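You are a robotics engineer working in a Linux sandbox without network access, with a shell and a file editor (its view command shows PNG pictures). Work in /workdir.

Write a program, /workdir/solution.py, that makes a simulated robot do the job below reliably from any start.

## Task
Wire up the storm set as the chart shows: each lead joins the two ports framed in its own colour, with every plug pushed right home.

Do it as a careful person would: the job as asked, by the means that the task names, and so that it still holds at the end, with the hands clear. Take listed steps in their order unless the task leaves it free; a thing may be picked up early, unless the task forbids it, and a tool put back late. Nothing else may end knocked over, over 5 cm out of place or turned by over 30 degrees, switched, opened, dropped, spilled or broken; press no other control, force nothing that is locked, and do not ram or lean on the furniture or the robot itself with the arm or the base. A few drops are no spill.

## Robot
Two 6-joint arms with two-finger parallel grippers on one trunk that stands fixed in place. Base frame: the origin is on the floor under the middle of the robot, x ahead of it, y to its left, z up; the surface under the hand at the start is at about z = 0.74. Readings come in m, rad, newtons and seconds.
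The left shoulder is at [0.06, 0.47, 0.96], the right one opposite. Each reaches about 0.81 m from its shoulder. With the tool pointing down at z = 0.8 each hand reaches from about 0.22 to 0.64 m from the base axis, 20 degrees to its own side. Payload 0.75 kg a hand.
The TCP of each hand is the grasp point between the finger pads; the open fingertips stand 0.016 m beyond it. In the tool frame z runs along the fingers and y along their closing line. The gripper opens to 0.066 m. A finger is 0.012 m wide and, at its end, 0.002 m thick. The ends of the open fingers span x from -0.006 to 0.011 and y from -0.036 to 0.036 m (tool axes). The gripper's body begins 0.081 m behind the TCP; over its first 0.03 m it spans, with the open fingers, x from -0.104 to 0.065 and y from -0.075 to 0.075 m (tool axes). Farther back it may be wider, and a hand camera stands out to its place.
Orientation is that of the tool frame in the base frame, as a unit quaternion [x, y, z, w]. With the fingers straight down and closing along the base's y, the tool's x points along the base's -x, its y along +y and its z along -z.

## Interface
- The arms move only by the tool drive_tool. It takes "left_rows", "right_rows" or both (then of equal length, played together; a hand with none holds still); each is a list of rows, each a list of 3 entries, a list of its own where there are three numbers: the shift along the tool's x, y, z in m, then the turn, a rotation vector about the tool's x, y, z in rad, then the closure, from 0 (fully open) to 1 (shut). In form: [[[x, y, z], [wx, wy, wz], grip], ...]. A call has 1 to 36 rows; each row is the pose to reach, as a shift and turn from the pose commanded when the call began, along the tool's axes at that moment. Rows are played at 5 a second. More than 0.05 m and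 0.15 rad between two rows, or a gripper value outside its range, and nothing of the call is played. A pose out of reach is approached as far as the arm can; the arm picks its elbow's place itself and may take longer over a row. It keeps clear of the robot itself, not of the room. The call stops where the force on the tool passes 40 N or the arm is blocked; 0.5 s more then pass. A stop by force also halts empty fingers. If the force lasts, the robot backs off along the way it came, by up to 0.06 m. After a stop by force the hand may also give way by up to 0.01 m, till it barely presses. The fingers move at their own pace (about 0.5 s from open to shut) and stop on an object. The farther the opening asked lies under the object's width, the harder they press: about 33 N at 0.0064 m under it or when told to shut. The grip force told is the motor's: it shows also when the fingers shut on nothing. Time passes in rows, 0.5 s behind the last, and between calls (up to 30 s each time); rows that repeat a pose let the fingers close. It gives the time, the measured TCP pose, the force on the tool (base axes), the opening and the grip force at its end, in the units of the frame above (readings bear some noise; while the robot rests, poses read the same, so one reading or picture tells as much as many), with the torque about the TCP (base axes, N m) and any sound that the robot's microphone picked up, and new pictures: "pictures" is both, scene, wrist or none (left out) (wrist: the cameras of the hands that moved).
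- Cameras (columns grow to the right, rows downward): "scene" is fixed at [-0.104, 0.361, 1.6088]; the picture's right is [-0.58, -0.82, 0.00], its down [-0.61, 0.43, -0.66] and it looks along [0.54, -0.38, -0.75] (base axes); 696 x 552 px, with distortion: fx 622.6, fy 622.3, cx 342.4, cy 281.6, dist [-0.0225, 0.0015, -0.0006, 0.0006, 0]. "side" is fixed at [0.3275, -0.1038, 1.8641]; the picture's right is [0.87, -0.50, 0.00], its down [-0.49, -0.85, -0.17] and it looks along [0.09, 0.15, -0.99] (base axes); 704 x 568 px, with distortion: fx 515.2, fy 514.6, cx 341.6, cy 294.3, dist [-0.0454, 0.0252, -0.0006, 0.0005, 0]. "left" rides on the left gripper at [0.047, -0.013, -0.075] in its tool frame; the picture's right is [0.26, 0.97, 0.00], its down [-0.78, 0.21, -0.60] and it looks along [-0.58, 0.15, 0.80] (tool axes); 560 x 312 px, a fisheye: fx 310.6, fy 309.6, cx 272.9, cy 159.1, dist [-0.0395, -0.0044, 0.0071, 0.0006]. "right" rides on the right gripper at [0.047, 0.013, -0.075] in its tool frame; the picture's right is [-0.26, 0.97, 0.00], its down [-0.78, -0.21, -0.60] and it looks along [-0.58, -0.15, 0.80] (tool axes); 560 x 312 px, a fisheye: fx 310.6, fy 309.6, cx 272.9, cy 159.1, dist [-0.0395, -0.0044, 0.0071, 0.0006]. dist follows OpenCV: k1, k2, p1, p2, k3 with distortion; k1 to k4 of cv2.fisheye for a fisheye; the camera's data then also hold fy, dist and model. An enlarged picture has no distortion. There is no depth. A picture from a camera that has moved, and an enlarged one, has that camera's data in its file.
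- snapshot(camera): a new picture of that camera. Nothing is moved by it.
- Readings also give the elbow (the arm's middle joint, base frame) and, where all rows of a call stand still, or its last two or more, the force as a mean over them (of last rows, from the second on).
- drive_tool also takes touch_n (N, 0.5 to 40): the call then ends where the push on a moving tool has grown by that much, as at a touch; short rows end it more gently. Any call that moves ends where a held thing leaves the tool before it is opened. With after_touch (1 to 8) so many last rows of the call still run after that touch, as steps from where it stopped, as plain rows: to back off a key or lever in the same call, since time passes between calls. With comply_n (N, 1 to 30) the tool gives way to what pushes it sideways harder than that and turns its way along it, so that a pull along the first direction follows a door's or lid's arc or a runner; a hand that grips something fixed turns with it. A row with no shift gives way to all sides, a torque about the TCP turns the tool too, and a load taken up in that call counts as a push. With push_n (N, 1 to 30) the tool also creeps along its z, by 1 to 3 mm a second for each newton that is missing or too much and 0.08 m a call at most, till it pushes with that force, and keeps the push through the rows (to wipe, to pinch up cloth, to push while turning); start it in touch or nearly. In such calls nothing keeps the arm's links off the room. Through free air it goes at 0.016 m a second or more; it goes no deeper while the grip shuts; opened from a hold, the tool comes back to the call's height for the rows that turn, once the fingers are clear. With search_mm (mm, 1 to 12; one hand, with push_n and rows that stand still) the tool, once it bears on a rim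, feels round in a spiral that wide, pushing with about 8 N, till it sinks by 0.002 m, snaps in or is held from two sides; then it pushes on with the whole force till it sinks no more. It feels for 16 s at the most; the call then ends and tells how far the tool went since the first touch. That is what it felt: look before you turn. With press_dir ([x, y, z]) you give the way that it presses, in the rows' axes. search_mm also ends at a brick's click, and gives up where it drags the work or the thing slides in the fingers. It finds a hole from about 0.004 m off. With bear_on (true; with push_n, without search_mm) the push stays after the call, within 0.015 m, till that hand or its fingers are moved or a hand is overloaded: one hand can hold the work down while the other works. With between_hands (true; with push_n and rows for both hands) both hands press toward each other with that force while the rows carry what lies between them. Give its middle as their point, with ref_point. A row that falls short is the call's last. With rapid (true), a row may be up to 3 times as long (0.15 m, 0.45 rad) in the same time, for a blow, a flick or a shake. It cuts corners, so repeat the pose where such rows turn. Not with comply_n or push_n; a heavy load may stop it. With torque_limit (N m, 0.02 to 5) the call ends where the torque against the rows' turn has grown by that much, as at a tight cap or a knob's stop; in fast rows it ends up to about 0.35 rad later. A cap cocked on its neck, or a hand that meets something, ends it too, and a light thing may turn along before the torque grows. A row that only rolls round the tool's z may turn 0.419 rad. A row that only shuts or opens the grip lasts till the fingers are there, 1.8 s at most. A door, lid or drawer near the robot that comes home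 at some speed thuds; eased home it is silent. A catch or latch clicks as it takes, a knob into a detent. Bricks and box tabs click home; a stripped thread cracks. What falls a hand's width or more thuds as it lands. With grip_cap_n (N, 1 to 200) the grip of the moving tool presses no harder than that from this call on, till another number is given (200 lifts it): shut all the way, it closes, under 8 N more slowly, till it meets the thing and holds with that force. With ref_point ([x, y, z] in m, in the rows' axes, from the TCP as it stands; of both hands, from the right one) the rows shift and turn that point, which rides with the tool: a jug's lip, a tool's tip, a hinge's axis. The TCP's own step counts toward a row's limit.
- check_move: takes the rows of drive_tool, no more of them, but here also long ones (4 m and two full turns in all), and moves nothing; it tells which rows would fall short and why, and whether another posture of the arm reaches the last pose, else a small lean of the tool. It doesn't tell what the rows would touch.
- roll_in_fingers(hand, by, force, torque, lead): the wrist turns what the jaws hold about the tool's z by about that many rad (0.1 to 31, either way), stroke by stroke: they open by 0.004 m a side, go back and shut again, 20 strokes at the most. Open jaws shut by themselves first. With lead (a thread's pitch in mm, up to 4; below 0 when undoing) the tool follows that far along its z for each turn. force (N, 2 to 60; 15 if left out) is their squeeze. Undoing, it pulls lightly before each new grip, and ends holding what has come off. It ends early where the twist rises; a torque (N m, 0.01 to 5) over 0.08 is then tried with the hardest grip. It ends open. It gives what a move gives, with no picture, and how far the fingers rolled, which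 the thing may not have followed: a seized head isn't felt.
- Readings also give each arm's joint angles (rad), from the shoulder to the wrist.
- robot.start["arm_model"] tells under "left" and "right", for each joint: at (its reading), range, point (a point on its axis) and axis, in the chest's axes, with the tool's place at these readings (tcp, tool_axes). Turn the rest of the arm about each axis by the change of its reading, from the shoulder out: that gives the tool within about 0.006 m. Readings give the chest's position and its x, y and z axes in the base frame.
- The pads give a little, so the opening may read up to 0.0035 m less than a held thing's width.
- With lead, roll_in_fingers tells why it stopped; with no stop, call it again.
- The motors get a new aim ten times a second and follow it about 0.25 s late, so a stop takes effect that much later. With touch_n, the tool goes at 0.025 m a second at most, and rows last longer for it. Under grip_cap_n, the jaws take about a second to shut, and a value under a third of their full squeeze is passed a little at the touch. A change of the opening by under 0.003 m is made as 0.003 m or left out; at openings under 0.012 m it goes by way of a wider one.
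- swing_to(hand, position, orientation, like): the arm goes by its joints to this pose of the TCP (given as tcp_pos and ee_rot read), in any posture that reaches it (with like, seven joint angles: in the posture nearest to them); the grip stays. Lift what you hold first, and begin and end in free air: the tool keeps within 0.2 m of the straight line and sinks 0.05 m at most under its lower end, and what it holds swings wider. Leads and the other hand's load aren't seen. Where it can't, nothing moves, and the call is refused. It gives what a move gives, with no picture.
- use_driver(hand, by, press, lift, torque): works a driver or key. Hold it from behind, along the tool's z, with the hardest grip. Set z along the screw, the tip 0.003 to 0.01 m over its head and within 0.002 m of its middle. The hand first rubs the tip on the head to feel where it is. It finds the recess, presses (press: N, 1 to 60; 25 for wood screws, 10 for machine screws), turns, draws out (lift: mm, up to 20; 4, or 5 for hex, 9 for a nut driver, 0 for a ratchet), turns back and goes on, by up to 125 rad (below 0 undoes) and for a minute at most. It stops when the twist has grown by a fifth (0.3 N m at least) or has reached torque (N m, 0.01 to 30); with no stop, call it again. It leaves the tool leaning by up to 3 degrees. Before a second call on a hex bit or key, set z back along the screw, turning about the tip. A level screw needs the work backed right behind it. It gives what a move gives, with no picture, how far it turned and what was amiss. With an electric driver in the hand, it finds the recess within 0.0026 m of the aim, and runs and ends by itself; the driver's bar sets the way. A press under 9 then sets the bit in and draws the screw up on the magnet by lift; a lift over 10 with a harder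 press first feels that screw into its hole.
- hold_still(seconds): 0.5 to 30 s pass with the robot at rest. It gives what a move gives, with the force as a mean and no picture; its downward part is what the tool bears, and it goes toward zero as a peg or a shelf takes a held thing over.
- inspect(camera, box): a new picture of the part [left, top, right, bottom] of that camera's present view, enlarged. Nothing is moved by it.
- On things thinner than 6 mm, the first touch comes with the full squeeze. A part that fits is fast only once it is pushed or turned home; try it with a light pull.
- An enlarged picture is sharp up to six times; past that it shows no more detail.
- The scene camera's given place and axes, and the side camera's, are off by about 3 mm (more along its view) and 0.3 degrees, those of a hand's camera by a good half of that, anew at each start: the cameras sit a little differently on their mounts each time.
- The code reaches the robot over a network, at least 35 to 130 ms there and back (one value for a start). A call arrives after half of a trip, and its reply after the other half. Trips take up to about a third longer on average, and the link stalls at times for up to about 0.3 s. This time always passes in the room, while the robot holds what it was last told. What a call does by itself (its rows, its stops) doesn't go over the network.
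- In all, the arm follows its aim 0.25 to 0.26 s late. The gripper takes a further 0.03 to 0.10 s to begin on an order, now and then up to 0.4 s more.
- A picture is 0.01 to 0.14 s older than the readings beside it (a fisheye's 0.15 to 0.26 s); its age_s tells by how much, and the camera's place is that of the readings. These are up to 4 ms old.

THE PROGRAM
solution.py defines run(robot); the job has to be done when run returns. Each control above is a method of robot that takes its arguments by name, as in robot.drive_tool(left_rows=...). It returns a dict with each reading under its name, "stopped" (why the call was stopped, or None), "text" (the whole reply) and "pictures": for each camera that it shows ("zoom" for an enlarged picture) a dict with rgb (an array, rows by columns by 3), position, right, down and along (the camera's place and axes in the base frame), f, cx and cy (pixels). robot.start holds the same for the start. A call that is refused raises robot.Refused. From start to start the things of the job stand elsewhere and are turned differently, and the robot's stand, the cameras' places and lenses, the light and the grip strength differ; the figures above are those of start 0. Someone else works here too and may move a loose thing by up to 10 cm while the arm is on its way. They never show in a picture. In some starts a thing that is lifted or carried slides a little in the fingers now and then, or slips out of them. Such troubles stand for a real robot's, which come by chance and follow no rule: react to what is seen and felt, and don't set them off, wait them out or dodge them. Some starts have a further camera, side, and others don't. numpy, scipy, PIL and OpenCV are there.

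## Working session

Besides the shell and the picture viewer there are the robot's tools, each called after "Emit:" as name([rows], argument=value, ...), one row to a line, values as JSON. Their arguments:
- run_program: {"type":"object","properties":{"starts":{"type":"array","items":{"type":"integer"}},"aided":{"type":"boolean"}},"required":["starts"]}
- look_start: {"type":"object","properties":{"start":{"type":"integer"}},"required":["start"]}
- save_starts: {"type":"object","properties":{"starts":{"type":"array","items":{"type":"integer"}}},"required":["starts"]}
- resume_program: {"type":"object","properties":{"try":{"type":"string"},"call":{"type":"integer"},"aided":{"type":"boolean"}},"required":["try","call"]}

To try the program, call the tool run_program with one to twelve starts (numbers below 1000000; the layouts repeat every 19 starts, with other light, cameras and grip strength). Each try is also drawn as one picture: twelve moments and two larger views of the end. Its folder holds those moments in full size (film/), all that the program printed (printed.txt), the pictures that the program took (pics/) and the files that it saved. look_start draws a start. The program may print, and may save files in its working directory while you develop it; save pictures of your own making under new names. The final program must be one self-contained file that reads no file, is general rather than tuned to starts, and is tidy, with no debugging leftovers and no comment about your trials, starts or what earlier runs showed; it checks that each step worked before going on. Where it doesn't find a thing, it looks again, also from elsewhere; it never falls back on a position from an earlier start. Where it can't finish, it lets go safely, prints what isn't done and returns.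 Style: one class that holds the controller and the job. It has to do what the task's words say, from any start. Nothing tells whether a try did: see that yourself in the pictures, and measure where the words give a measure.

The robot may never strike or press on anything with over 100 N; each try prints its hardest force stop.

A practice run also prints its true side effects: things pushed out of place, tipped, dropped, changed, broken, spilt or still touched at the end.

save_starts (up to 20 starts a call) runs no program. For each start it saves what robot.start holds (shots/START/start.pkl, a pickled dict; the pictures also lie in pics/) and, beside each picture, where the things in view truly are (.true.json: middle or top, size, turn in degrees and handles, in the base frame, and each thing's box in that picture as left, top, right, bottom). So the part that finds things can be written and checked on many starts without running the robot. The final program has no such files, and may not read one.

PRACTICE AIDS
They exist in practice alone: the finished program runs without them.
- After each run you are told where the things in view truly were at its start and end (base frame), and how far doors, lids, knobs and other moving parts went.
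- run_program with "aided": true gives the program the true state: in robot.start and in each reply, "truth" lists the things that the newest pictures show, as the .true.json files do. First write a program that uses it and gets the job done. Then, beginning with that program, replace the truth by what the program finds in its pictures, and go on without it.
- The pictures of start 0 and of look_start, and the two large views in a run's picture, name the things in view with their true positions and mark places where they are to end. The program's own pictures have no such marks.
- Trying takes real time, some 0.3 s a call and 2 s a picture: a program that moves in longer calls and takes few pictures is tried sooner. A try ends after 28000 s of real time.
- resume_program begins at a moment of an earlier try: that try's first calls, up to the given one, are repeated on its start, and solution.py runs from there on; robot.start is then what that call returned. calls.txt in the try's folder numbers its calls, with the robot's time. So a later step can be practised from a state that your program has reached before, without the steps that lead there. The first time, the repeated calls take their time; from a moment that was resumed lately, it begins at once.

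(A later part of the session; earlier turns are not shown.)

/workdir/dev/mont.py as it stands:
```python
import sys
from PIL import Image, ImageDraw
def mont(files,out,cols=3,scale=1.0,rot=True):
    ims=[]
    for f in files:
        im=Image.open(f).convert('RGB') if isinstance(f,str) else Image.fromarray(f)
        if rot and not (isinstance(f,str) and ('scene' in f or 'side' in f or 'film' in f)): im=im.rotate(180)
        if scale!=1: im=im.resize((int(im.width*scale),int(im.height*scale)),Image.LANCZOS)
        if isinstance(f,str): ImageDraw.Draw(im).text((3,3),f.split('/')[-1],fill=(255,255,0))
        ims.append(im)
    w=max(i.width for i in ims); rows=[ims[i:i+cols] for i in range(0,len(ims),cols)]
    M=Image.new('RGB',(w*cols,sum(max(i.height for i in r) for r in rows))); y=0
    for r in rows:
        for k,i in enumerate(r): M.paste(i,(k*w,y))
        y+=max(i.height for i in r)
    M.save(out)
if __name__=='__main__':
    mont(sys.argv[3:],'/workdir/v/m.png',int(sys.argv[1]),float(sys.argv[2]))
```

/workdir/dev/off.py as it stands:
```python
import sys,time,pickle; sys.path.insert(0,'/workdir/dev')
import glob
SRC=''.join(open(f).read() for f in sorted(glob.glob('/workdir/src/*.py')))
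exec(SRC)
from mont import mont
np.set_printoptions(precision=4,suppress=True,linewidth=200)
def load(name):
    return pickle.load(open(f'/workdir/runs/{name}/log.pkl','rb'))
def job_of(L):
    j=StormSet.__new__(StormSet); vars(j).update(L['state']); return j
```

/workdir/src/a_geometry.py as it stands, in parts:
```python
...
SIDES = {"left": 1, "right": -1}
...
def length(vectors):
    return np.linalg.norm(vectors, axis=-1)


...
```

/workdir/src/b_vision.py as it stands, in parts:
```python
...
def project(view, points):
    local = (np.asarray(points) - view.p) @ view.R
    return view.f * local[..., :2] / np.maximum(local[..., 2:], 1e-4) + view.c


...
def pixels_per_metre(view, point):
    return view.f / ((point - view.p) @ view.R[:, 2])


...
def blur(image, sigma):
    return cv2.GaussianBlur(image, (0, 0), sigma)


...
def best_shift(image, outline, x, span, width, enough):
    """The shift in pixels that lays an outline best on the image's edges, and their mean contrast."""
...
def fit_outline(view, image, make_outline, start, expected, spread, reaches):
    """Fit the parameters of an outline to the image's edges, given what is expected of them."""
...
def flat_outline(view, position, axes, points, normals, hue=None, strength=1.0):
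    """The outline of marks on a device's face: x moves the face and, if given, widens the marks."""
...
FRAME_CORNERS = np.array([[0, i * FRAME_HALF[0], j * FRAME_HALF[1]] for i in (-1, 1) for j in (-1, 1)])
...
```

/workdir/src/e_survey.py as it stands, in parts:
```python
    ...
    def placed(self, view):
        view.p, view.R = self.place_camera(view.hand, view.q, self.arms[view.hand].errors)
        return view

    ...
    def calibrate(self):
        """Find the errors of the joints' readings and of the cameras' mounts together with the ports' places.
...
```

View /workdir/v/show.png

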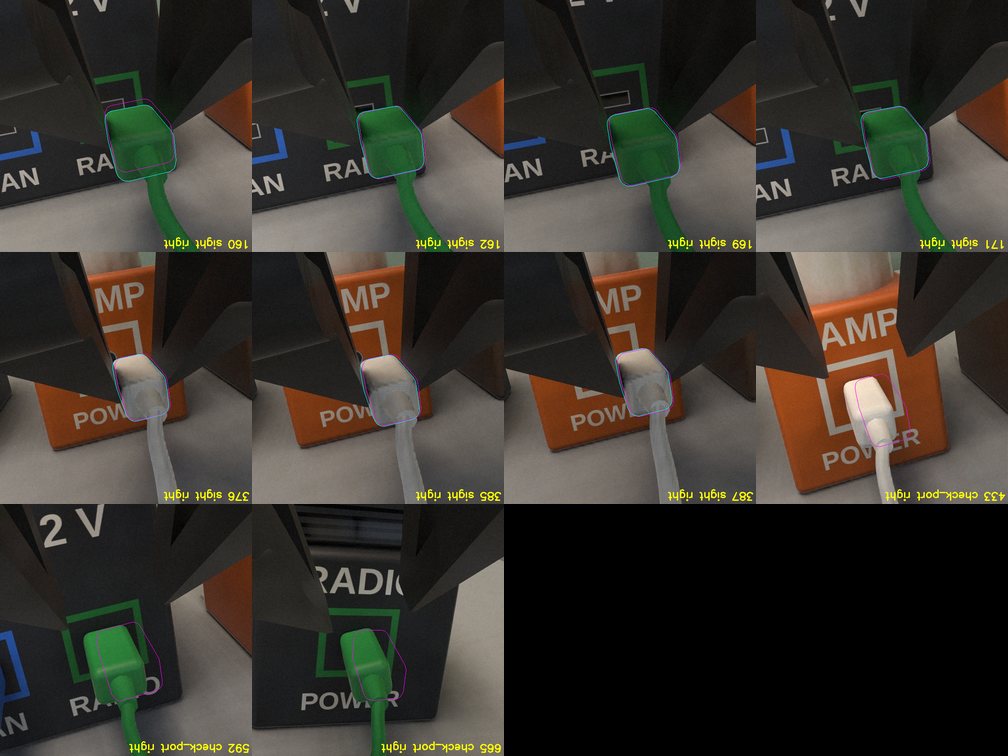

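```bash
cd /workdir && cat > dev/c4.py <<'EOF'
exec(open('/workdir/dev/off.py').read())
for run in sys.argv[1:]:
    L=load(run); j=job_of(L)
    print(run)
    for s in j.sightings:
        v=j.placed(s.view)
        c=project(v,FRAME_CORNERS@s.port.R.T+s.port.p)
        sc=pixels_per_metre(v,s.port.p)
        m=(s.corners-c).mean(0)/sc*1e3
        size=(np.ptp(s.corners,axis=0).sum()/np.ptp(c,axis=0).sum()-1)*100
        print('  %3d %-5s %s y%4.0f dist %3.0f miss %5.1f %5.1f size %4.1f%%'%(v.call,v.hand,s.port.colour[0],s.port.p[1]*1e3,v.f/sc*1e3,*m,size), v.q.round(2))
    print([ (t.get('name'),t.get('middle') or t.get('top')) for t in L['log'][-1].get('truth',[])][:0])
EOF
python3 dev/c4.py 013_start2; for s in 0 1 2 3 4 5 6 7 10 11 13 17; do echo -n "$s: "; grep "port moved" runs/013_start$s/notes.txt | awk '{gsub(/[\[\]]/,""); printf "%s,%s ",$5,$6}' | cut -c1-260; echo; done
```

```text
013_start2
    4 left  y y 360 dist 382 miss  -0.8  -0.7 size  0.6% [ 1.06  0.12  2.01 -0.28  0.93  1.21]
    4 left  y y 248 dist 362 miss  -0.9  -0.9 size  0.0% [ 1.06  0.12  2.01 -0.28  0.93  1.21]
    4 left  r y 194 dist 352 miss  -0.4  -0.8 size  0.2% [ 1.06  0.12  2.01 -0.28  0.93  1.21]
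    4 left  r y 101 dist 335 miss   0.3  -0.7 size  0.6% [ 1.06  0.12  2.01 -0.28  0.93  1.21]
    5 right w y-168 dist 343 miss  -0.7   0.4 size  0.3% [ 1.05  0.12  2.01 -0.28  0.94  1.21]
    5 right b y-270 dist 358 miss  -2.8   0.4 size  0.6% [ 1.05  0.12  2.01 -0.28  0.94  1.21]
    5 right g y -63 dist 327 miss  -2.1   0.7 size -1.0% [ 1.05  0.12  2.01 -0.28  0.94  1.21]
    7 left  r y 194 dist 345 miss  -0.7  -0.3 size  0.5% [0.97 0.64 1.01 0.12 1.57 0.97]
    7 left  r y 101 dist 331 miss  -0.1  -0.2 size  1.2% [0.97 0.64 1.01 0.12 1.57 0.97]
    7 left  w y  40 dist 323 miss   0.3  -0.0 size  0.5% [0.97 0.64 1.01 0.12 1.57 0.97]
    7 left  b y  -9 dist 315 miss   0.2  -0.0 size  0.6% [0.97 0.64 1.01 0.12 1.57 0.97]
    7 left  g y -63 dist 308 miss   3.8   0.7 size -0.2% [0.97 0.64 1.01 0.12 1.57 0.97]
    8 right g y-382 dist 306 miss  -0.3  -0.0 size -0.1% [ 0.04 -0.12  2.12  0.01  1.29  0.04]
   10 left  y y 360 dist 347 miss   0.0   0.1 size  0.8% [0.79 0.26 1.64 0.1  1.35 0.76]
   10 left  y y 248 dist 329 miss  -0.4   0.0 size  0.5% [0.79 0.26 1.64 0.1  1.35 0.76]
   10 left  r y 194 dist 321 miss  -0.1   0.1 size  0.6% [0.79 0.26 1.64 0.1  1.35 0.76]
   10 left  r y 101 dist 306 miss   0.4   0.2 size  0.9% [0.79 0.26 1.64 0.1  1.35 0.76]
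   11 right b y-270 dist 310 miss  -2.5  -0.0 size -0.0% [ 0.48 -0.    1.99  0.07  1.28  0.46]
   11 right g y-382 dist 325 miss  -0.2  -0.2 size  0.3% [ 0.48 -0.    1.99  0.07  1.28  0.46]
   13 left  y y 360 dist 329 miss   0.6  -0.0 size  1.2% [ 0.48 -0.    1.99  0.07  1.3   0.45]
   13 left  y y 248 dist 313 miss  -0.1  -0.2 size  0.7% [ 0.48 -0.    1.99  0.07  1.3   0.45]
   14 right w y-168 dist 316 miss   0.0  -0.6 size  0.8% [0.79 0.26 1.65 0.11 1.35 0.77]
   14 right b y-270 dist 331 miss  -2.0  -0.4 size  0.5% [0.79 0.26 1.65 0.11 1.35 0.77]
   14 right g y -63 dist 300 miss  -1.7  -0.7 size -0.7% [0.79 0.26 1.65 0.11 1.35 0.77]
   16 left  y y 360 dist 308 miss   0.4   0.3 size  1.2% [ 0.06 -0.13  2.15  0.01  1.27  0.05]
   17 right w y-168 dist 337 miss  -0.3   0.2 size  1.1% [0.98 0.64 1.03 0.12 1.56 0.97]
   17 right w y  40 dist 307 miss  -4.1   0.1 size -0.4% [0.98 0.64 1.03 0.12 1.56 0.97]
   17 right b y  -9 dist 314 miss  -3.6   0.1 size  0.2% [0.98 0.64 1.03 0.12 1.56 0.97]
   17 right g y -63 dist 322 miss   0.2  -0.1 size  0.2% [0.98 0.64 1.03 0.12 1.56 0.97]
   19 left  y y 248 dist 268 miss   0.6  -1.1 size  0.3% [ 0.25  0.08  2.23  0.19  0.61 -0.59]
   19 left  r y 194 dist 288 miss   0.8  -1.4 size  0.4% [ 0.25  0.08  2.23  0.19  0.61 -0.59]
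   20 right w y-168 dist 295 miss   0.2   0.8 size -1.2% [ 0.24  0.1   2.21  0.19  0.61 -0.6 ]
   20 right b y-270 dist 254 miss   0.8  -0.3 size -0.8% [ 0.24  0.1   2.21  0.19  0.61 -0.6 ]
   20 right g y -63 dist 337 miss  -2.4   1.3 size -2.2% [ 0.24  0.1   2.21  0.19  0.61 -0.6 ]
   22 left  y y 360 dist 301 miss  -2.2   0.1 size  1.2% [ 0.8   0.41  1.72 -0.3   1.04  1.74]
   23 right b y-270 dist 239 miss  -0.4  -0.7 size  1.1% [ 0.8   0.4   1.72 -0.3   1.04  1.74]
   23 right g y-382 dist 310 miss  -0.8  -0.9 size  3.0% [ 0.8   0.4   1.72 -0.3   1.04  1.74]
   25 left  y y 360 dist 163 miss   0.5  -0.5 size  0.4% [ 0.53  0.38  2.22 -1.38  0.57  1.63]
   26 right g y -63 dist 165 miss   4.5  -1.6 size -0.3% [ 1.    0.72  1.51 -0.94  0.72  1.68]
   28 left  y y 248 dist 167 miss  -0.2  -0.2 size -0.1% [ 0.79  0.5   1.95 -1.07  0.76  1.51]
   29 right w y-168 dist 162 miss   4.2  -1.1 size -0.5% [ 0.84  0.52  1.92 -1.23  0.53  1.93]
   31 left  r y 194 dist 166 miss  -0.1   0.1 size -0.0% [ 0.88  0.6   1.75 -0.96  0.87  1.44]
   32 right b y-270 dist 161 miss   2.7   0.4 size -0.1% [ 0.73  0.47  2.02 -1.11  0.71  1.55]
   34 left  r y 101 dist 165 miss   0.1  -0.6 size  0.2% [ 0.95  0.66  1.65 -1.04  0.66  1.73]
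   35 right g y-382 dist 164 miss   4.3   0.9 size -0.2% [ 0.47  0.34  2.29 -1.47  0.53  1.71]
   37 left  w y  40 dist 167 miss   0.2  -0.3 size  0.1% [ 1.02  0.78  1.4  -0.9   0.78  1.62]
   39 left  b y  -9 dist 168 miss   0.1  -0.7 size  0.0% [ 1.07  0.93  1.1  -0.8   0.92  1.51]
[]
0: 0.3,-0.1 -0.1,0.1 0.1,-0.4 -0.1,-0.0 -0.0,-0.4 -0.1,0.1 -0.6,-0.3 0.4,0.1 0.2,-0.0 -0.4,-0.3 -0.2,-0.1 0.0,0.1 -0.0,0.0 -0.1,-0.0 0.4,-0.7 0.5,-1.0 0.2,0.2 -0.0,-0.5 -0.2,-0.2 0.2,-0.3 -0.1,-0.3 0.2,-0.5 0.1,0.1 

1: 0.3,-1.0 0.1,-0.3 -0.3,-0.8 -0.1,0.1 -0.2,-0.9 0.1,-0.1 -0.0,-0.7 0.0,-0.2 0.2,0.1 -0.2,-0.3 -0.0,-0.9 0.0,-0.0 0.5,-0.6 -0.1,0.0 0.2,-0.8 0.3,0.2 -0.1,-0.6 0.4,-0.7 -0.1,-0.8 -0.1,-0.1 -0.0,-0.3 -0.1,-0.2 

2: 0.1,-0.5 0.2,0.0 -0.1,-0.5 0.3,-0.1 -0.1,-1.5 -0.1,-1.4 0.6,-0.3 0.2,0.0 -0.0,0.2 -0.5,0.0 -0.1,-0.3 0.7,0.2 0.0,-0.1 -0.7,-0.1 -0.0,0.3 -0.5,-0.1 0.7,-0.2 -0.0,-1.5 0.0,-1.6 0.4,-0.2 -0.3,0.2 -0.0,-0.4 -0.1,0.2 0.4,-0.3 -0.4,0.6 -1.2,-0.2 1.9,0.1 -0.3,-0.3 1.

3: 0.3,0.2 0.1,-0.1 -0.1,-0.4 -0.2,-0.0 -0.5,-0.3 -0.3,-0.2 0.2,-0.2 -0.9,-0.9 -0.2,-0.2 -0.1,-0.1 -0.9,-0.6 0.3,0.2 -0.9,-0.6 0.1,-0.2 -0.7,-1.2 0.1,0.0 0.1,-0.1 -0.3,-0.2 -0.2,-0.4 -0.2,-0.2 0.1,-0.1 -0.2,-0.3 0.1,0.1 

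4: 0.5,-0.5 -0.3,0.0 -0.0,-0.5 0.3,-0.2 -0.2,-0.7 -0.1,0.3 0.2,-1.0 -0.2,-0.0 0.4,0.2 -0.0,0.0 -0.3,-0.5 0.0,0.3 0.1,0.0 -0.1,-0.2 0.0,-0.1 0.0,0.0 0.3,-0.6 0.0,-0.0 

5: 2.1,-0.4 -0.0,-0.2 -0.2,-0.3 -0.2,-0.2 0.1,-0.7 0.2,-0.5 -0.0,-0.3 -0.2,-0.2 0.4,0.0 -0.1,0.6 0.1,-0.1 -1.0,-0.2 0.1,0.1 0.2,-0.6 0.1,-0.1 -1.0,1.0 0.2,0.3 -0.6,-0.1 -0.7,-0.4 0.2,0.1 -0.5,-0.4 -0.1,0.2 

6: -0.1,-0.2 0.5,-0.5 -0.4,1.2 0.2,-0.6 0.0,-0.3 0.1,0.2 0.6,-0.3 -0.2,0.0 0.1,-1.5 -0.1,-0.2 1.3,0.1 -1.4,0.3 -0.4,-0.4 -3.4,0.1 0.3,-0.4 -0.0,-0.1 -0.4,-0.4 0.1,-0.2 0.9,-0.9 0.3,0.0 0.1,-0.4 -0.1,0.3 0.2,-0.6 -0.1,-0.1 0.1,-0.3 -0.1,-0.0 

7: -0.5,-0.1 -0.0,0.0 -1.4,0.1 -0.1,-0.0 -0.3,-0.7 -0.4,0.1 -0.3,-0.1 -0.4,0.1 -0.5,-0.2 -0.3,0.3 0.3,-0.2 -0.2,-0.1 0.3,-0.4 0.1,-0.0 0.8,-0.7 -0.2,-0.1 -0.7,-0.3 -0.0,0.1 0.2,-0.1 0.2,-0.1 

10: 1.3,-1.5 0.0,0.2 0.2,-0.1 -0.2,-0.0 1.1,-1.1 -0.0,-0.1 1.0,-1.0 -0.3,-0.3 0.2,0.4 -0.0,-0.2 0.0,-0.4 0.1,-0.2 -0.1,-0.4 -0.3,-0.1 -0.6,-0.6 0.0,0.0 -0.4,-0.2 -0.3,-0.1 0.2,-0.6 0.1,0.1 0.1,-0.3 0.3,0.0 -0.3,-0.2 0.6,0.0 

11: 0.3,-0.4 -0.2,0.2 0.0,-0.4 -0.3,0.1 -0.4,-0.8 -0.0,-0.1 0.1,-0.4 -0.1,-0.1 0.1,-0.1 0.0,-0.1 0.1,-0.8 0.1,0.4 -0.5,-0.7 0.3,-0.1 -0.2,-0.8 0.0,0.2 0.1,-0.2 0.1,-0.4 -0.2,0.2 -0.2,-0.5 0.2,-0.1 -0.3,-1.0 0.1,0.2 

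13: 0.2,0.5 0.3,-0.1 1.7,-0.9 0.1,0.0 1.7,-0.9 -0.0,-0.1 0.5,-0.4 0.1,-0.3 0.2,-0.2 -0.1,-0.1 0.5,-0.9 -0.1,0.2 0.3,0.0 -0.1,-0.5 -0.5,-0.1 -0.1,-0.1 -0.2,-0.2 -0.0,0.0 -0.4,-0.2 0.0,0.3 

17: 1.0,0.1 -0.0,0.1 -0.1,-0.3 0.0,-0.1 -0.6,-0.5 -0.4,-0.4 0.1,-0.2 -0.1,-0.2 0.0,0.0 -0.7,-0.3 -0.1,-0.3 -0.3,-0.4 -0.0,0.3 0.0,-0.3 -0.0,-0.5 -0.1,-0.8 -0.1,-0.1 0.1,-0.4 0.3,-0.3 0.1,-0.7 -0.0,-1.0 -0.1,-0.4 -0.3,-0.2 0.2,0.5 -0.2,-0.4 
```

```bash
cd /workdir && cat > dev/c5.py <<'EOF'
exec(open('/workdir/dev/off.py').read())
import scipy.optimize as so
def ls(f,x,**k):
    k.update(OPT); t=time.process_time(); r=so.least_squares(f,x,**k); print('   nfev',r.nfev,'cost %.1f'%r.cost,'status',r.status,'t %.1f'%(time.process_time()-t),end=''); return r
least_squares=ls
def res(j):
    out={h:[] for h in SIDES}
    for s in j.sightings:
        v=j.placed(s.view); c=project(v,FRAME_CORNERS@s.port.R.T+s.port.p); sc=pixels_per_metre(v,s.port.p)
        if v.f/sc<0.2: out[v.hand].append(length((s.corners-c).mean(0)/sc*1e3))
    return ' '.join('%s %.1f'%(h[0],max(o)) for h,o in out.items())
for run in sys.argv[1:]:
    L=load(run); j=job_of(L); print(run,res(j),[ (a.mount_error*1e3).round(1) for a in j.arms.values()])
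    for OPT in ({},dict(ftol=1e-8,max_nfev=100)):
        j.calibrate(); print('  ',res(j),*[np.degrees(a.errors[:6]).round(1) for a in j.arms.values()])
EOF
python3 dev/c5.py 013_start2 013_start6 013_start10 013_start13 013_start0
```

```text
013_start2 l 0.7 r 4.8 [array([-1.3,  1.2, -1.1, -2.4, -1.9, -3.5]), array([-0.3, -0.6,  2.3, -0.6, -5.9,  3.8])]
   nfev 16 cost 60.8 status 2 t 1.8   l 0.5 r 0.6 [-0.2 -0.2 -0.1  1.2  0.4  0.5] [ 0.4 -0.1  0.2 -1.5  0.5 -4.8]
   nfev 5 cost 60.8 status 2 t 0.7   l 0.5 r 0.6 [-0.2 -0.2 -0.1  1.2  0.4  0.5] [ 0.4 -0.1  0.2 -1.5  0.5 -4.8]
013_start6 l 0.5 r 0.8 [array([-0.2, -0.2, -1.2, -3.9, -0.5, -2.2]), array([ 0.7,  1.2, -2. , -3.6,  4.8,  2.7])]
   nfev 18 cost 57.0 status 2 t 2.1   l 0.5 r 0.5 [ 0.4 -0.3  0.2 -1.4  0.1  0.2] [ 0.8 -0.  -0.2 -1.2 -0.6 -0.3]
   nfev 6 cost 57.0 status 2 t 0.9   l 0.5 r 0.5 [ 0.4 -0.3  0.2 -1.4  0.1  0.2] [ 0.8 -0.  -0.2 -1.2 -0.6 -0.3]
013_start10 l 0.5 r 0.6 [array([-1.4,  1. , -1.6, -2.3, -0.3, -4.6]), array([-0. , -1.9,  1.4, -1.4,  0.4,  3.3])]
   nfev 18 cost 65.9 status 2 t 2.5   l 0.5 r 0.6 [ 1.5 -0.3  0.  -1.6 -1.1 -1.7] [-1.6 -0.7  0.4  3.1  2.7  0.2]
   nfev 19 cost 65.9 status 2 t 2.6   l 0.5 r 0.6 [ 1.5 -0.3  0.  -1.6 -1.1 -1.7] [-1.6 -0.7  0.4  3.1  2.7  0.2]
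013_start13 l 0.9 r 0.5 [array([-0.2, -0.2,  0.2, -1.4, -0.7, -0.5]), array([ 0.8,  0.1,  1.5, -5.9,  0.7,  6.2])]
   nfev 5 cost 58.7 status 2 t 0.7   l 0.9 r 0.5 [-0.4 -0.6  0.1  2.7 -0.3 -1.8] [-0.5 -0.8  0.7  1.  -0.1 -0.5]
   nfev 6 cost 58.7 status 2 t 0.9   l 0.9 r 0.5 [-0.4 -0.6  0.1  2.7 -0.3 -1.8] [-0.5 -0.8  0.7  1.  -0.1 -0.5]
013_start0 l 0.5 r 0.5 [array([-0.4,  0.7,  1.8,  5.8, -3. , -6.1]), array([-0. , -0.4, -0.7,  0.4,  0.8,  1.6])]
   nfev 9 cost 49.3 status 2 t 1.2   l 0.5 r 0.5 [ 0.  -0.4  0.4 -1.5  0.   0.1] [ 0.3 -0.  -0.1  1.2 -2.   5.8]
   nfev 10 cost 49.3 status 2 t 1.4   l 0.5 r 0.5 [ 0.  -0.4  0.4 -1.5  0.   0.1] [ 0.3 -0.  -0.1  1.2 -2.   5.8]
```

```bash
cd /workdir && cat > dev/c6.py <<'EOF'
exec(open('/workdir/dev/off.py').read())
def track2(view, port, span):
    image = blur(np.sqrt(view.rgb.astype(np.float32)), 0.8)
    face, scale = port.face, pixels_per_metre(view, port.p)
    make = flat_outline(view, port.p, port.R, face.points, face.normals, face.hue, face.strength)
    shift, c = best_shift(image, make(np.zeros(6)), np.zeros(6), span * scale, 0.0003 * scale, 1.5)
    start = np.r_[port.R.T @ view.R[:, :2] @ shift / scale, 0, 0, 0]
    fit = fit_outline(view, image, make, start, np.zeros(6), [0.001, 0.002, 0.002] + [0.004] * 3,
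                      scale * np.array([0.0008, 0.0006, 0.0004]))
    return (fit.x[:3]*1e3).round(1) if fit else None, round(c,2), round(fit.share,2) if fit else 0
for run in sys.argv[1:]:
    L=load(run); j=job_of(L); cs=[]; t=0
    for v in L['views']:
        if v.tag in ('sight','check_port'):
            port=min(j.ports,key=lambda p:length(p.p-v.target[0]))
            a=track2(v,port,0.003); t0=time.process_time(); b=track2(v,port,0.007); t+=time.process_time()-t0; cs.append(b[1:])
            if a[0] is None or b[0] is None or length(a[0]-b[0])>0.3 or b[1]<0.1 or length(b[0])>2.2: print('  ',v.call,v.tag,v.hand,port.colour,a,b)
    print(run,len(cs),'min',np.min(cs,0),'median',np.median(cs,0),'t %.2f'%(t/len(cs)))
EOF
python3 dev/c6.py 013_start2 | tail -22; python3 dev/c6.py 013_start6 013_start5 013_start11 013_start17 013_start13 013_start10; awk '$1>=184 && $1<=221' runs/013_start6/notes.txt | cut -c1-150
```

```text
   570 sight right green (array([ 0.7,  0. , -1.9]), np.float32(0.19), np.float64(0.26)) (array([ 0.6,  4.9, -1.9]), np.float32(0.4), np.float64(0.41))
   572 sight right green (array([-0.1,  0.6, -1.6]), np.float32(0.13), np.float64(0.27)) (array([ 0.9,  5.4, -1.9]), np.float32(0.38), np.float64(0.4))
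   579 sight right green (array([ 0.2,  3.5, -1.6]), np.float32(0.19), np.float64(0.21)) (array([ 0.5,  4.8, -1.8]), np.float32(0.44), np.float64(0.42))
   581 sight right green (array([ 0. ,  1.3, -1.7]), np.float32(0.13), np.float64(0.3)) (array([ 0.8,  5.4, -2. ]), np.float32(0.38), np.float64(0.38))
   592 check_port right green (array([ 0.6, -0.4, -1.4]), np.float32(0.16), np.float64(0.28)) (array([ 0.5,  5. , -1.3]), np.float32(0.56), np.float64(0.52))
   603 sight right green (array([ 0.8,  0.7, -0.8]), np.float32(0.1), np.float64(0.24)) (array([ 2.1,  5.2, -1. ]), np.float32(0.49), np.float64(0.49))
   605 sight right green (array([ 0.9,  0.6, -1.2]), np.float32(0.14), np.float64(0.22)) (array([ 2. ,  5. , -1.3]), np.float32(0.5), np.float64(0.49))
   615 sight right green (array([ 1. ,  0.4, -0.7]), np.float32(0.11), np.float64(0.24)) (array([ 1.8,  4.7, -0.8]), np.float32(0.45), np.float64(0.45))
   617 sight right green (array([ 0.9,  0.8, -1. ]), np.float32(0.12), np.float64(0.23)) (array([ 2.2,  5.1, -1.1]), np.float32(0.52), np.float64(0.51))
   627 sight right green (array([ 0.7,  0.7, -0.7]), np.float32(0.13), np.float64(0.2)) (array([ 2. ,  5.1, -0.9]), np.float32(0.51), np.float64(0.51))
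   629 sight right green (array([ 1.4,  0.9, -1.3]), np.float32(0.13), np.float64(0.22)) (array([ 2.1,  5.2, -1.4]), np.float32(0.52), np.float64(0.52))
   639 sight right green (array([ 1.2,  0.9, -0.7]), np.float32(0.12), np.float64(0.24)) (array([ 1.8,  5.2, -0.8]), np.float32(0.48), np.float64(0.48))
   641 sight right green (array([ 1.3,  1.3, -0.8]), np.float32(0.11), np.float64(0.25)) (array([ 2.6,  5.4, -1.1]), np.float32(0.5), np.float64(0.5))
   651 sight right green (array([ 0.7,  0.7, -0.9]), np.float32(0.13), np.float64(0.2)) (array([ 1.8,  4.9, -1. ]), np.float32(0.47), np.float64(0.47))
   653 sight right green (array([ 1.3,  0.7, -1. ]), np.float32(0.12), np.float64(0.23)) (array([ 2. ,  5.1, -1.1]), np.float32(0.48), np.float64(0.49))
   665 check_port right green (array([ 1.3,  0.5, -0.7]), np.float32(0.16), np.float64(0.21)) (array([ 2.2,  4.8, -1.1]), np.float32(0.64), np.float64(0.65))
   669 check_port right blue (array([-0.4, -2.2, -0.2]), np.float32(0.71), np.float64(0.72)) (array([-0.4, -2.2, -0.2]), np.float32(0.7), np.float64(0.72))
   675 check_port right blue (array([-0.9, -2.9,  0.9]), np.float32(0.52), np.float64(0.51)) (array([-0.9, -2.9,  0.9]), np.float32(0.52), np.float64(0.51))
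   677 check_port left white (array([-1.7,  0.1,  1.9]), np.float32(0.53), np.float64(0.55)) (array([-1.7,  0.1,  1.9]), np.float32(0.53), np.float64(0.55))
   679 check_port left red (array([-2.2, -0.2,  2.1]), np.float32(0.68), np.float64(0.68)) (array([-2.2, -0.2,  2.1]), np.float32(0.68), np.float64(0.68))
   685 check_port left yellow (array([-2.1,  0.3,  2.5]), np.float32(0.76), np.float64(0.77)) (array([-2.1,  0.3,  2.5]), np.float32(0.76), np.float64(0.77))
013_start2 89 min [0.24 0.25] median [0.45 0.44] t 0.27
   189 sight right green (array([ 1.8,  0.1, -1.5]), np.float32(0.14), np.float64(0.24)) (array([ 2. , -4.9, -1.6]), np.float32(0.34), np.float64(0.41))
   191 sight right green (array([ 0.6,  0.3, -1.3]), np.float32(0.15), np.float64(0.25)) (array([ 2. , -4.7, -1.6]), np.float32(0.25), np.float64(0.32))
   198 sight right green (array([ 1.4, -0.2, -1.4]), np.float32(0.14), np.float64(0.25)) (array([ 1.5, -5. , -1.4]), np.float32(0.29), np.float64(0.37))
   200 sight right green (array([-0.4,  0.2, -0.9]), np.float32(0.19), np.float64(0.2)) (array([ 1.5, -5.2, -1.3]), np.float32(0.3), np.float64(0.35))
   207 sight right green (array([ 1.9, -0.4, -1.7]), np.float32(0.17), np.float64(0.26)) (array([ 1.8, -5.1, -1.7]), np.float32(0.35), np.float64(0.4))
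   209 sight right green (array([ 0.1,  0.5, -1.2]), np.float32(0.19), np.float64(0.23)) (array([ 1.7, -4.6, -1.6]), np.float32(0.31), np.float64(0.32))
   220 check_port right green (array([ 0.8,  3.4, -1. ]), np.float32(0.15), np.float64(0.27)) (array([ 1.5, -5. , -1.4]), np.float32(0.49), np.float64(0.57))
   281 sight right white (array([ 1.7,  1.2, -0.9]), np.float32(0.49), np.float64(0.49)) (array([ 1.7,  1.2, -0.9]), np.float32(0.48), np.float64(0.49))
   400 check_port right green (array([ 2.1, -4. , -2.5]), np.float32(0.23), np.float64(0.26)) (array([ 0.3, -4.1, -0.6]), np.float32(0.53), np.float64(0.52))
   404 check_port left white (array([-1.5, -0.4,  2. ]), np.float32(0.54), np.float64(0.55)) (array([-1.5, -0.4,  2. ]), np.float32(0.54), np.float64(0.55))
   406 check_port left red (array([-2.5, -0.8,  2.9]), np.float32(0.68), np.float64(0.68)) (array([-2.5, -0.8,  2.9]), np.float32(0.68), np.float64(0.68))
   412 check_port left yellow (array([-1.9, -0.5,  2.2]), np.float32(0.75), np.float64(0.75)) (array([-1.9, -0.5,  2.2]), np.float32(0.75), np.float64(0.75))
013_start6 46 min [0.25 0.32] median [0.49 0.49] t 0.32
   90 check_port right white (array([-0.6,  2.2, -0.4]), np.float32(0.46), np.float64(0.51)) (array([-0.6,  2.2, -0.4]), np.float32(0.45), np.float64(0.51))
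   429 check_port right white (array([-1.2,  2.1,  2.3]), np.float32(0.51), np.float64(0.51)) (array([-1.2,  2.1,  2.3]), np.float32(0.51), np.float64(0.51))
   431 check_port left red (array([-1.8, -1.2,  3.2]), np.float32(0.67), np.float64(0.62)) (array([-1.8, -1.2,  3.2]), np.float32(0.67), np.float64(0.62))
   437 check_port left yellow (array([-1.7, -0. ,  1.9]), np.float32(0.78), np.float64(0.77)) (array([-1.7, -0. ,  1.9]), np.float32(0.78), np.float64(0.77))
013_start5 42 min [0.27 0.27] median [0.5   0.495] t 0.28
   519 check_port left red (array([-1.8, -0.1,  2.5]), np.float32(0.67), np.float64(0.65)) (array([-1.8, -0.1,  2.5]), np.float32(0.67), np.float64(0.65))
   610 check_port left white (array([-1.6, -0.2,  2.3]), np.float32(0.53), np.float64(0.55)) (array([-1.6, -0.2,  2.3]), np.float32(0.53), np.float64(0.55))
   612 check_port left red (array([-1.5, -0.4,  2.4]), np.float32(0.67), np.float64(0.65)) (array([-1.5, -0.4,  2.4]), np.float32(0.67), np.float64(0.65))
013_start11 53 min [0.33 0.34] median [0.54 0.54] t 0.26
   374 check_port left blue (array([-1.2, -0.3,  2. ]), np.float32(1.0), np.float64(0.96)) (array([-1.2, -0.3,  2. ]), np.float32(0.99), np.float64(0.96))
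   376 check_port left red (array([-2.3, -0.4,  2.7]), np.float32(0.7), np.float64(0.69)) (array([-2.3, -0.4,  2.7]), np.float32(0.7), np.float64(0.69))
   382 check_port left yellow (array([-1.4,  0.2,  2. ]), np.float32(0.76), np.float64(0.77)) (array([-1.4,  0.2,  2. ]), np.float32(0.76), np.float64(0.77))
   823 check_port left white (array([-1.7, -0.5,  2.3]), np.float32(0.54), np.float64(0.55)) (array([-1.7, -0.5,  2.3]), np.float32(0.54), np.float64(0.55))
   825 check_port left red (array([-1.6, -0.3,  2.2]), np.float32(0.7), np.float64(0.69)) (array([-1.6, -0.3,  2.2]), np.float32(0.7), np.float64(0.69))
   831 check_port left yellow (array([-1.8,  0.2,  2.3]), np.float32(0.76), np.float64(0.77)) (array([-1.8,  0.2,  2.3]), np.float32(0.76), np.float64(0.77))
013_start17 54 min [0.31 0.31] median [0.54 0.55] t 0.26
   358 check_port right white (array([-0.9,  1.6,  1.5]), np.float32(0.5), np.float64(0.5)) (array([-0.9,  1.6,  1.5]), np.float32(0.5), np.float64(0.5))
   360 check_port left red (array([-2.3, -0.4,  2.8]), np.float32(0.68), np.float64(0.64)) (array([-2.3, -0.4,  2.8]), np.float32(0.68), np.float64(0.64))
   366 check_port left yellow (array([-1.8, -0.1,  2. ]), np.float32(0.75), np.float64(0.76)) (array([-1.8, -0.1,  2. ]), np.float32(0.75), np.float64(0.76))
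013_start13 40 min [0.28 0.3 ] median [0.5   0.495] t 0.31
   365 check_port left white (array([-1.4, -0.4,  2. ]), np.float32(0.54), np.float64(0.54)) (array([-1.4, -0.4,  2. ]), np.float32(0.54), np.float64(0.54))
   373 check_port left yellow (array([-1.7, -0.2,  1.7]), np.float32(0.77), np.float64(0.78)) (array([-1.7, -0.2,  1.7]), np.float32(0.77), np.float64(0.78))
013_start10 44 min [0.31 0.32] median [0.495 0.495] t 0.27
184     at grasp, tool miss [-1.6 -1.1 0.2] F [-0.9, -3.9, 2.9]
185     width [17.4] F [-2.9, -2.5, 3.2] want grip [3.9 0.0 14.6]
186     lifted [17.4]  
188       steer -18.0 r0  tip [-15.6 -1.9 0.6] F [-4.5, -6.1, 1.8] 
189     grip True [6.9 -0.7 13.7] tilt 42.6 yaw 0.3 roll 4.6 q0.90 w [17.4]
189     port moved [1.8 0.1 -1.5] [0.1 -0.1 0.0] tip [-20.3 -2.6 0.5]
190       steer -8.0 r0  tip [-7.6 -2.5 -0.7] F [4.2, 7.5, -2.8] 
191     grip True [6.7 -0.4 13.9] tilt 42.3 yaw 0.4 roll 4.1 q0.95 w [17.4]
191     port moved [0.6 -0.1 -0.2] [-0.1 -0.2 0.0] tip [-7.8 -2.1 -0.4]
192       steer -5.0 r0  tip [-4.5 0.1 0.9] F [-3.4, -6.2, 1.6] 
193       steer -2.0 r0  tip [-1.3 0.1 -0.3] F [-5.0, -6.2, 2.1] 
194       steer 1.0 r0  tip [0.1 -0.5 -0.2] F [-3.9, -5.9, 1.5] 
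195       steer 4.0 r0 ff0.0 tip [0.4 1.3 -0.7] F [-8.9, -8.5, 2.8] 
196       steer 4.0 r0 ff2.5 tip [0.7 1.4 -0.8] F [-16.0, -5.7, 4.0] 
196   NOSNAP
197       steer -18.0 r0  tip [-20.8 1.7 0.9] F [4.4, 6.9, -3.1] 
198     grip True [6.9 -0.6 13.4] tilt 42.1 yaw -0.1 roll 3.8 q0.95 w [17.4]
198     port moved [-0.2 1.3 0.1] [-0.1 -0.0 0.1] tip [-21.1 0.1 1.1]
199       steer -8.0 r0  tip [-6.6 -1.2 1.1] F [-3.9, -5.4, 1.4] 
200     grip True [6.7 -0.8 13.7] tilt 41.8 yaw 0.0 roll 3.6 q0.96 w [17.4]
200     port moved [-0.8 -1.4 0.3] [0.1 0.0 0.1] tip [-5.5 0.0 0.8]
201       steer -5.0 r0  tip [-5.0 1.1 0.5] F [-4.6, -6.7, 1.7] 
202       steer -2.0 r0  tip [-1.5 0.2 0.7] F [-4.1, -6.3, 1.3] 
203       steer 1.0 r0  tip [1.1 0.8 -0.2] F [-4.3, -6.3, 2.1] 
204       steer 4.1 r0 ff0.0 tip [1.2 2.0 -1.2] F [-7.7, -7.6, 2.8] 
205       steer 4.2 r0 ff2.5 tip [1.2 2.2 -1.2] F [-10.8, 0.2, 0.9] 
205   NOSNAP
206       steer -18.0 r0  tip [-19.8 0.8 -0.1] F [3.7, 7.4, -2.4] 
207     grip True [6.6 -0.8 14.1] tilt 41.9 yaw 0.2 roll 3.3 q0.97 w [17.1]
207     port moved [0.5 -0.4 -0.4] [0.0 -0.1 0.1] tip [-20.0 1.4 -0.0]
208       steer -8.0 r0  tip [-6.2 -0.1 1.6] F [-5.5, -7.0, 1.6] 
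209     grip True [6.8 -0.3 14.0] tilt 41.8 yaw -0.0 roll 3.6 q0.94 w [17.1]
209     port moved [-0.3 -3.4 0.1] [-0.1 0.1 -0.2] tip [-6.1 3.7 1.5]
210       steer -5.0 r0  tip [-4.6 -0.9 0.8] F [4.3, 7.2, -3.4] 
211       steer -2.0 r0  tip [-2.4 0.5 0.6] F [-2.8, -4.8, 2.1] 
212       steer 1.0 r0  tip [0.6 0.1 0.3] F [-4.1, -5.7, 2.3] 
213       steer 4.0 r0 ff0.0 tip [1.1 2.7 -0.5] F [-8.4, -7.9, 1.6] 
214       steer 4.1 r0 ff2.5 tip [3.1 -0.9 -0.3] F [-0.4, 11.7, -4.5] 
215       steer 6.1 r0 ff5.0 tip [5.8 -0.8 -0.4] F [-18.8, -4.3, 4.5] 
216       steer 8.8 r0 ff7.5 tip [9.8 -0.8 0.1] F [-17.1, 2.5, -0.5] snap
220   short gf [0.0] n1 None
```

```bash
cd /workdir && python3 dev/c4.py 013_start6 | grep -E " (g|b|w) y *-?[0-9]{1,2} " | cut -c1-70; python3 - <<'EOF'
exec(open('/workdir/dev/off.py').read())
L=load('013_start6')
last={}
for i,e in enumerate([L['start']]+L['log']):
    for t in e.get('truth') or []:
        n=t.get('name')
        if 'plug' in n or 'lead' in n: continue
        p=tuple(t.get('middle') or t.get('top'))
        if last.get(n)!=p: print(i,n,p,t.get('turn_deg',''))
        last[n]=p
print(t)
EOF
```

```text
    4 left  w y  97 dist 337 miss   0.3  -0.2 size  0.5% [ 1.06  0.12 
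    7 left  w y  97 dist 333 miss  -0.2   0.3 size  0.8% [0.98 0.61 1.
    7 left  b y  46 dist 325 miss   0.3   0.3 size  0.7% [0.98 0.61 1.
    7 left  g y  -3 dist 317 miss   0.1   0.2 size  0.5% [0.98 0.61 1.
   10 left  w y  97 dist 313 miss  -0.3   1.1 size  0.9% [0.8  0.24 1.
   17 right b y  46 dist 316 miss  -5.3   0.6 size -0.5% [0.99 0.63 1.
   17 right g y  -3 dist 323 miss  -5.0   0.5 size -0.5% [0.99 0.63 1.
   19 left  w y  97 dist 330 miss   0.3   0.2 size  1.1% [ 0.26  0.07 
   36 left  w y  97 dist 173 miss   0.3  -0.1 size  0.1% [ 0.96  0.66 
   38 left  b y  46 dist 172 miss   0.5   0.0 size  0.0% [ 1.02  0.78 
   40 left  g y  -3 dist 175 miss   0.3  -0.0 size -0.2% [ 1.07  0.91 Traceback (most recent call last):
  File "<stdin>", line 8, in <module>
TypeError: 'NoneType' object is not iterable
```

```bash
cd /workdir && awk '$1>=60 && $1<=82' runs/013_start6/notes.txt | cut -c1-140; echo; awk '$1>=76 && $1<=97' runs/013_start10/notes.txt | cut -c1-140; echo;  awk '$1>=96 && $1<=122' runs/013_start3/notes.txt | cut -c1-140
```

```text
 60     at grasp, tool miss [-1.6 -1.8 -1.5] F [0.8, -2.1, 1.2]
 61     width [18.6] F [-2.2, 2.8, 4.3] want grip [4.4 0.0 15.2]
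 62     lifted [17.1]  
 64       steer -18.0 r0  tip [-17.1 -0.6 0.1] F [-3.5, 4.5, 2.3] 
 65     grip True [7.1 0.8 17.5] tilt 41.8 yaw 0.6 roll -4.6 q0.81 w [17.1]
 65     port moved [0.1 -0.1 -0.2] [-0.1 -0.5 0.1] tip [-17.7 0.5 -3.0]
 66       steer -8.0 r0  tip [-9.1 0.6 0.2] F [4.1, -4.7, -3.9] 
 67     grip True [7.4 0.9 17.3] tilt 41.6 yaw 0.7 roll -4.7 q0.95 w [17.1]
 67     port moved [-0.8 0.5 -0.5] [0.0 -0.3 0.1] tip [-8.7 0.3 0.7]
 68       steer -5.0 r0  tip [-4.1 -0.2 1.1] F [-3.5, 4.0, 2.7] 
 69       steer -2.0 r0  tip [-2.8 0.3 -0.5] F [-3.0, 3.0, 2.4] 
 70       steer 1.0 r0  tip [0.5 -2.1 -1.0] F [-5.2, 4.7, 1.5] 
 71       steer 4.0 r0 ff0.0 tip [1.2 -2.6 -0.9] F [-5.5, 2.5, 0.3] 
 72       steer 4.2 r0 ff2.5 tip [1.3 -2.4 -0.9] F [-11.1, -2.6, -1.2] 
 72   NOSNAP
 73       steer -18.0 r0  tip [-19.5 0.3 -1.4] F [4.6, -4.8, -4.0] 
 74     grip True [7.1 0.6 17.2] tilt 41.9 yaw 0.8 roll -4.5 q0.82 w [17.1]
 74     port moved [0.5 -0.4 1.2] [0.0 -0.0 -0.0] tip [-19.8 0.5 -2.3]
 75       steer -8.0 r0  tip [-7.8 0.8 0.3] F [-4.5, 4.6, 1.2] 
 76     grip True [7.5 0.8 17.1] tilt 42.0 yaw 0.7 roll -4.3 q0.95 w [17.1]
 76     port moved [0.0 0.2 -0.6] [0.0 0.0 0.0] tip [-8.2 0.8 0.7]
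 77       steer -5.0 r0  tip [-4.9 0.1 -0.1] F [-3.6, 3.9, 2.4] 
 78       steer -2.0 r0  tip [-2.5 -1.0 -0.5] F [-3.7, 3.5, 1.6] 
 79       steer 1.0 r0  tip [-0.1 -0.5 -0.3] F [-4.1, 4.3, 2.6] 
 80       steer 4.0 r0 ff0.0 tip [0.7 -1.3 -0.8] F [-12.2, 9.4, 5.5] 
 81       steer 4.0 r0 ff2.5 tip [3.4 -0.2 -0.9] F [-10.3, 2.0, -0.3] 
 82       steer 6.4 r0 ff5.0 tip [5.4 0.1 -0.7] F [-20.3, 2.4, 3.1] 

 76     width [19.0] F [-3.6, -5.7, 9.3] want grip [4.9 0.0 15.8]
 77     lifted [17.0]  
 79       steer -18.0 r0  tip [-18.0 -0.5 2.2] F [-3.3, -7.2, 1.4] 
 80     grip True [5.4 0.6 18.7] tilt 43.9 yaw 0.9 roll 0.2 q0.92 w [17.0]
 80     port moved [0.2 1.3 -1.5] [0.2 -0.3 0.1] tip [-16.6 -0.8 0.5]
 81       steer -8.0 r0  tip [-7.8 -1.0 0.6] F [-3.1, -7.7, 1.8] 
 82     grip True [5.8 0.5 18.1] tilt 44.4 yaw 0.9 roll 0.2 q0.80 w [17.0]
 82     port moved [-0.2 0.0 0.2] [-0.1 -0.4 0.1] tip [-8.3 -1.1 0.5]
 83       steer -5.0 r0  tip [-5.9 0.8 0.4] F [-4.0, -7.0, 1.7] 
 84       steer -2.0 r0  tip [-2.0 -0.1 -1.8] F [-4.1, -7.8, 1.5] 
 85       steer 1.0 r0  tip [-0.4 1.7 0.8] F [-4.4, -8.4, 0.7] 
 86       steer 4.0 r0 ff0.0 tip [0.5 2.0 0.7] F [-11.0, -13.2, 3.7] 
 87       steer 4.0 r0 ff2.5 tip [0.8 1.1 0.7] F [-9.5, 7.2, 2.1] 
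 87   NOSNAP
 88       steer -18.0 r0  tip [-17.5 0.5 -1.7] F [3.3, 9.1, -2.8] 
 89     grip True [5.6 0.2 18.9] tilt 45.3 yaw -0.1 roll -0.5 q0.93 w [16.8]
 89     port moved [-0.2 0.2 -0.1] [0.0 -0.0 0.0] tip [-16.6 -0.4 -2.6]
 90       steer -8.0 r0  tip [-7.3 0.1 0.4] F [-2.6, -7.3, 1.1] 
 91     grip True [5.9 0.4 18.1] tilt 46.3 yaw -0.3 roll 0.0 q0.84 w [16.8]
 91     port moved [0.5 -0.2 -0.0] [-0.0 -0.2 0.1] tip [-8.6 0.4 0.4]
 92       steer -5.0 r0  tip [-4.9 -0.9 -0.5] F [2.3, 7.6, -3.0] 
 93       steer -2.0 r0  tip [-2.0 0.7 -0.4] F [-2.9, -4.8, 0.5] 
 94       steer 1.0 r0  tip [-0.2 1.2 -0.4] F [-3.3, -7.7, 2.4] 
 95       steer 4.0 r0 ff0.0 tip [0.1 1.1 -0.4] F [-10.2, -7.7, 5.6] 
 96       steer 4.0 r0 ff2.5 tip [3.2 -0.3 -0.3] F [-4.9, 9.9, 0.3] 
 97       steer 6.2 r0 ff5.0 tip [8.3 -1.1 0.1] F [-14.8, -0.6, 1.4] snap

 96     grip True [1.1 0.7 24.9] tilt 40.6 yaw 1.2 roll -4.6 q0.84 w [17.0]
 96     port moved [-0.1 -0.1 -0.4] [-0.1 -0.3 0.0] tip [-10.0 2.5 -5.8]
 97       steer -8.0 r0  tip [-7.7 1.0 -1.2] F [2.8, -4.1, -4.2] 
 98     grip True [1.1 0.5 24.9] tilt 40.4 yaw 0.8 roll -4.5 q0.82 w [17.0]
 98     port moved [-0.2 -0.2 -0.0] [0.0 -0.2 -0.0] tip [-7.5 0.9 -1.1]
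 99       steer -5.0 r0  tip [-5.3 -1.4 -0.5] F [-1.6, 4.5, 1.5] 
100       steer -2.0 r0  tip [-1.9 -0.6 0.0] F [-0.7, 1.6, 1.0] 
101       steer 1.0 r0  tip [0.7 0.4 0.5] F [-3.8, 2.2, 2.4] 
102       steer 4.0 r0 ff0.0 tip [1.5 -0.6 -0.2] F [-5.7, 4.1, 2.5] 
103       steer 4.5 r0 ff2.5 tip [3.9 -0.3 -0.2] F [-10.9, 1.5, 3.8] 
104       steer 6.9 r0 ff5.0 tip [5.7 0.4 -0.5] F [-18.8, 1.0, 4.4] 
105       steer 8.7 r0 ff7.5 tip [8.0 1.0 -0.7] F [-23.5, 0.0, 4.1] 
106       steer 11.0 r0 ff10.0 tip [11.4 0.8 1.0] F [-27.1, -2.8, 7.0] 
107       steer 14.4 r0 ff12.5 tip [15.5 0.4 1.3] F [-30.7, -0.6, 5.1] 
107   NOSNAP
111   short wf [3.0] n1 [-3.0 0.3 0.9][-0.3 2.0 -0.6] q0.85 z782.6
111 AGAIN wf [3.0]
111   take left t42 r0 b0 l0 c0.00
113     close n1 [-0.4 0.3 1.0][-0.4 2.3 -0.6] q0.76 z782.7
115     at grasp, tool miss [-0.8 0.6 1.2] F [-3.1, 2.6, 2.0]
116     width [17.0] F [-6.6, 5.7, 4.8] want grip [3.2 -0.0 13.8]
117     grip True [3.9 0.1 13.1] tilt 44.6 yaw -0.9 roll -0.0 q0.94 w [17.0]
117     port moved [0.4 -0.5 -0.3] [-0.0 -0.5 0.0] tip [5.8 0.3 -0.2]
118       steer 8.8 r0 ff0.0 tip [6.3 -0.4 -0.2] F [-11.0, 8.6, 7.1] 
119       steer 9.3 r0 ff2.5 tip [8.8 -0.2 -0.7] F [-11.4, 2.8, 4.4] snap
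```

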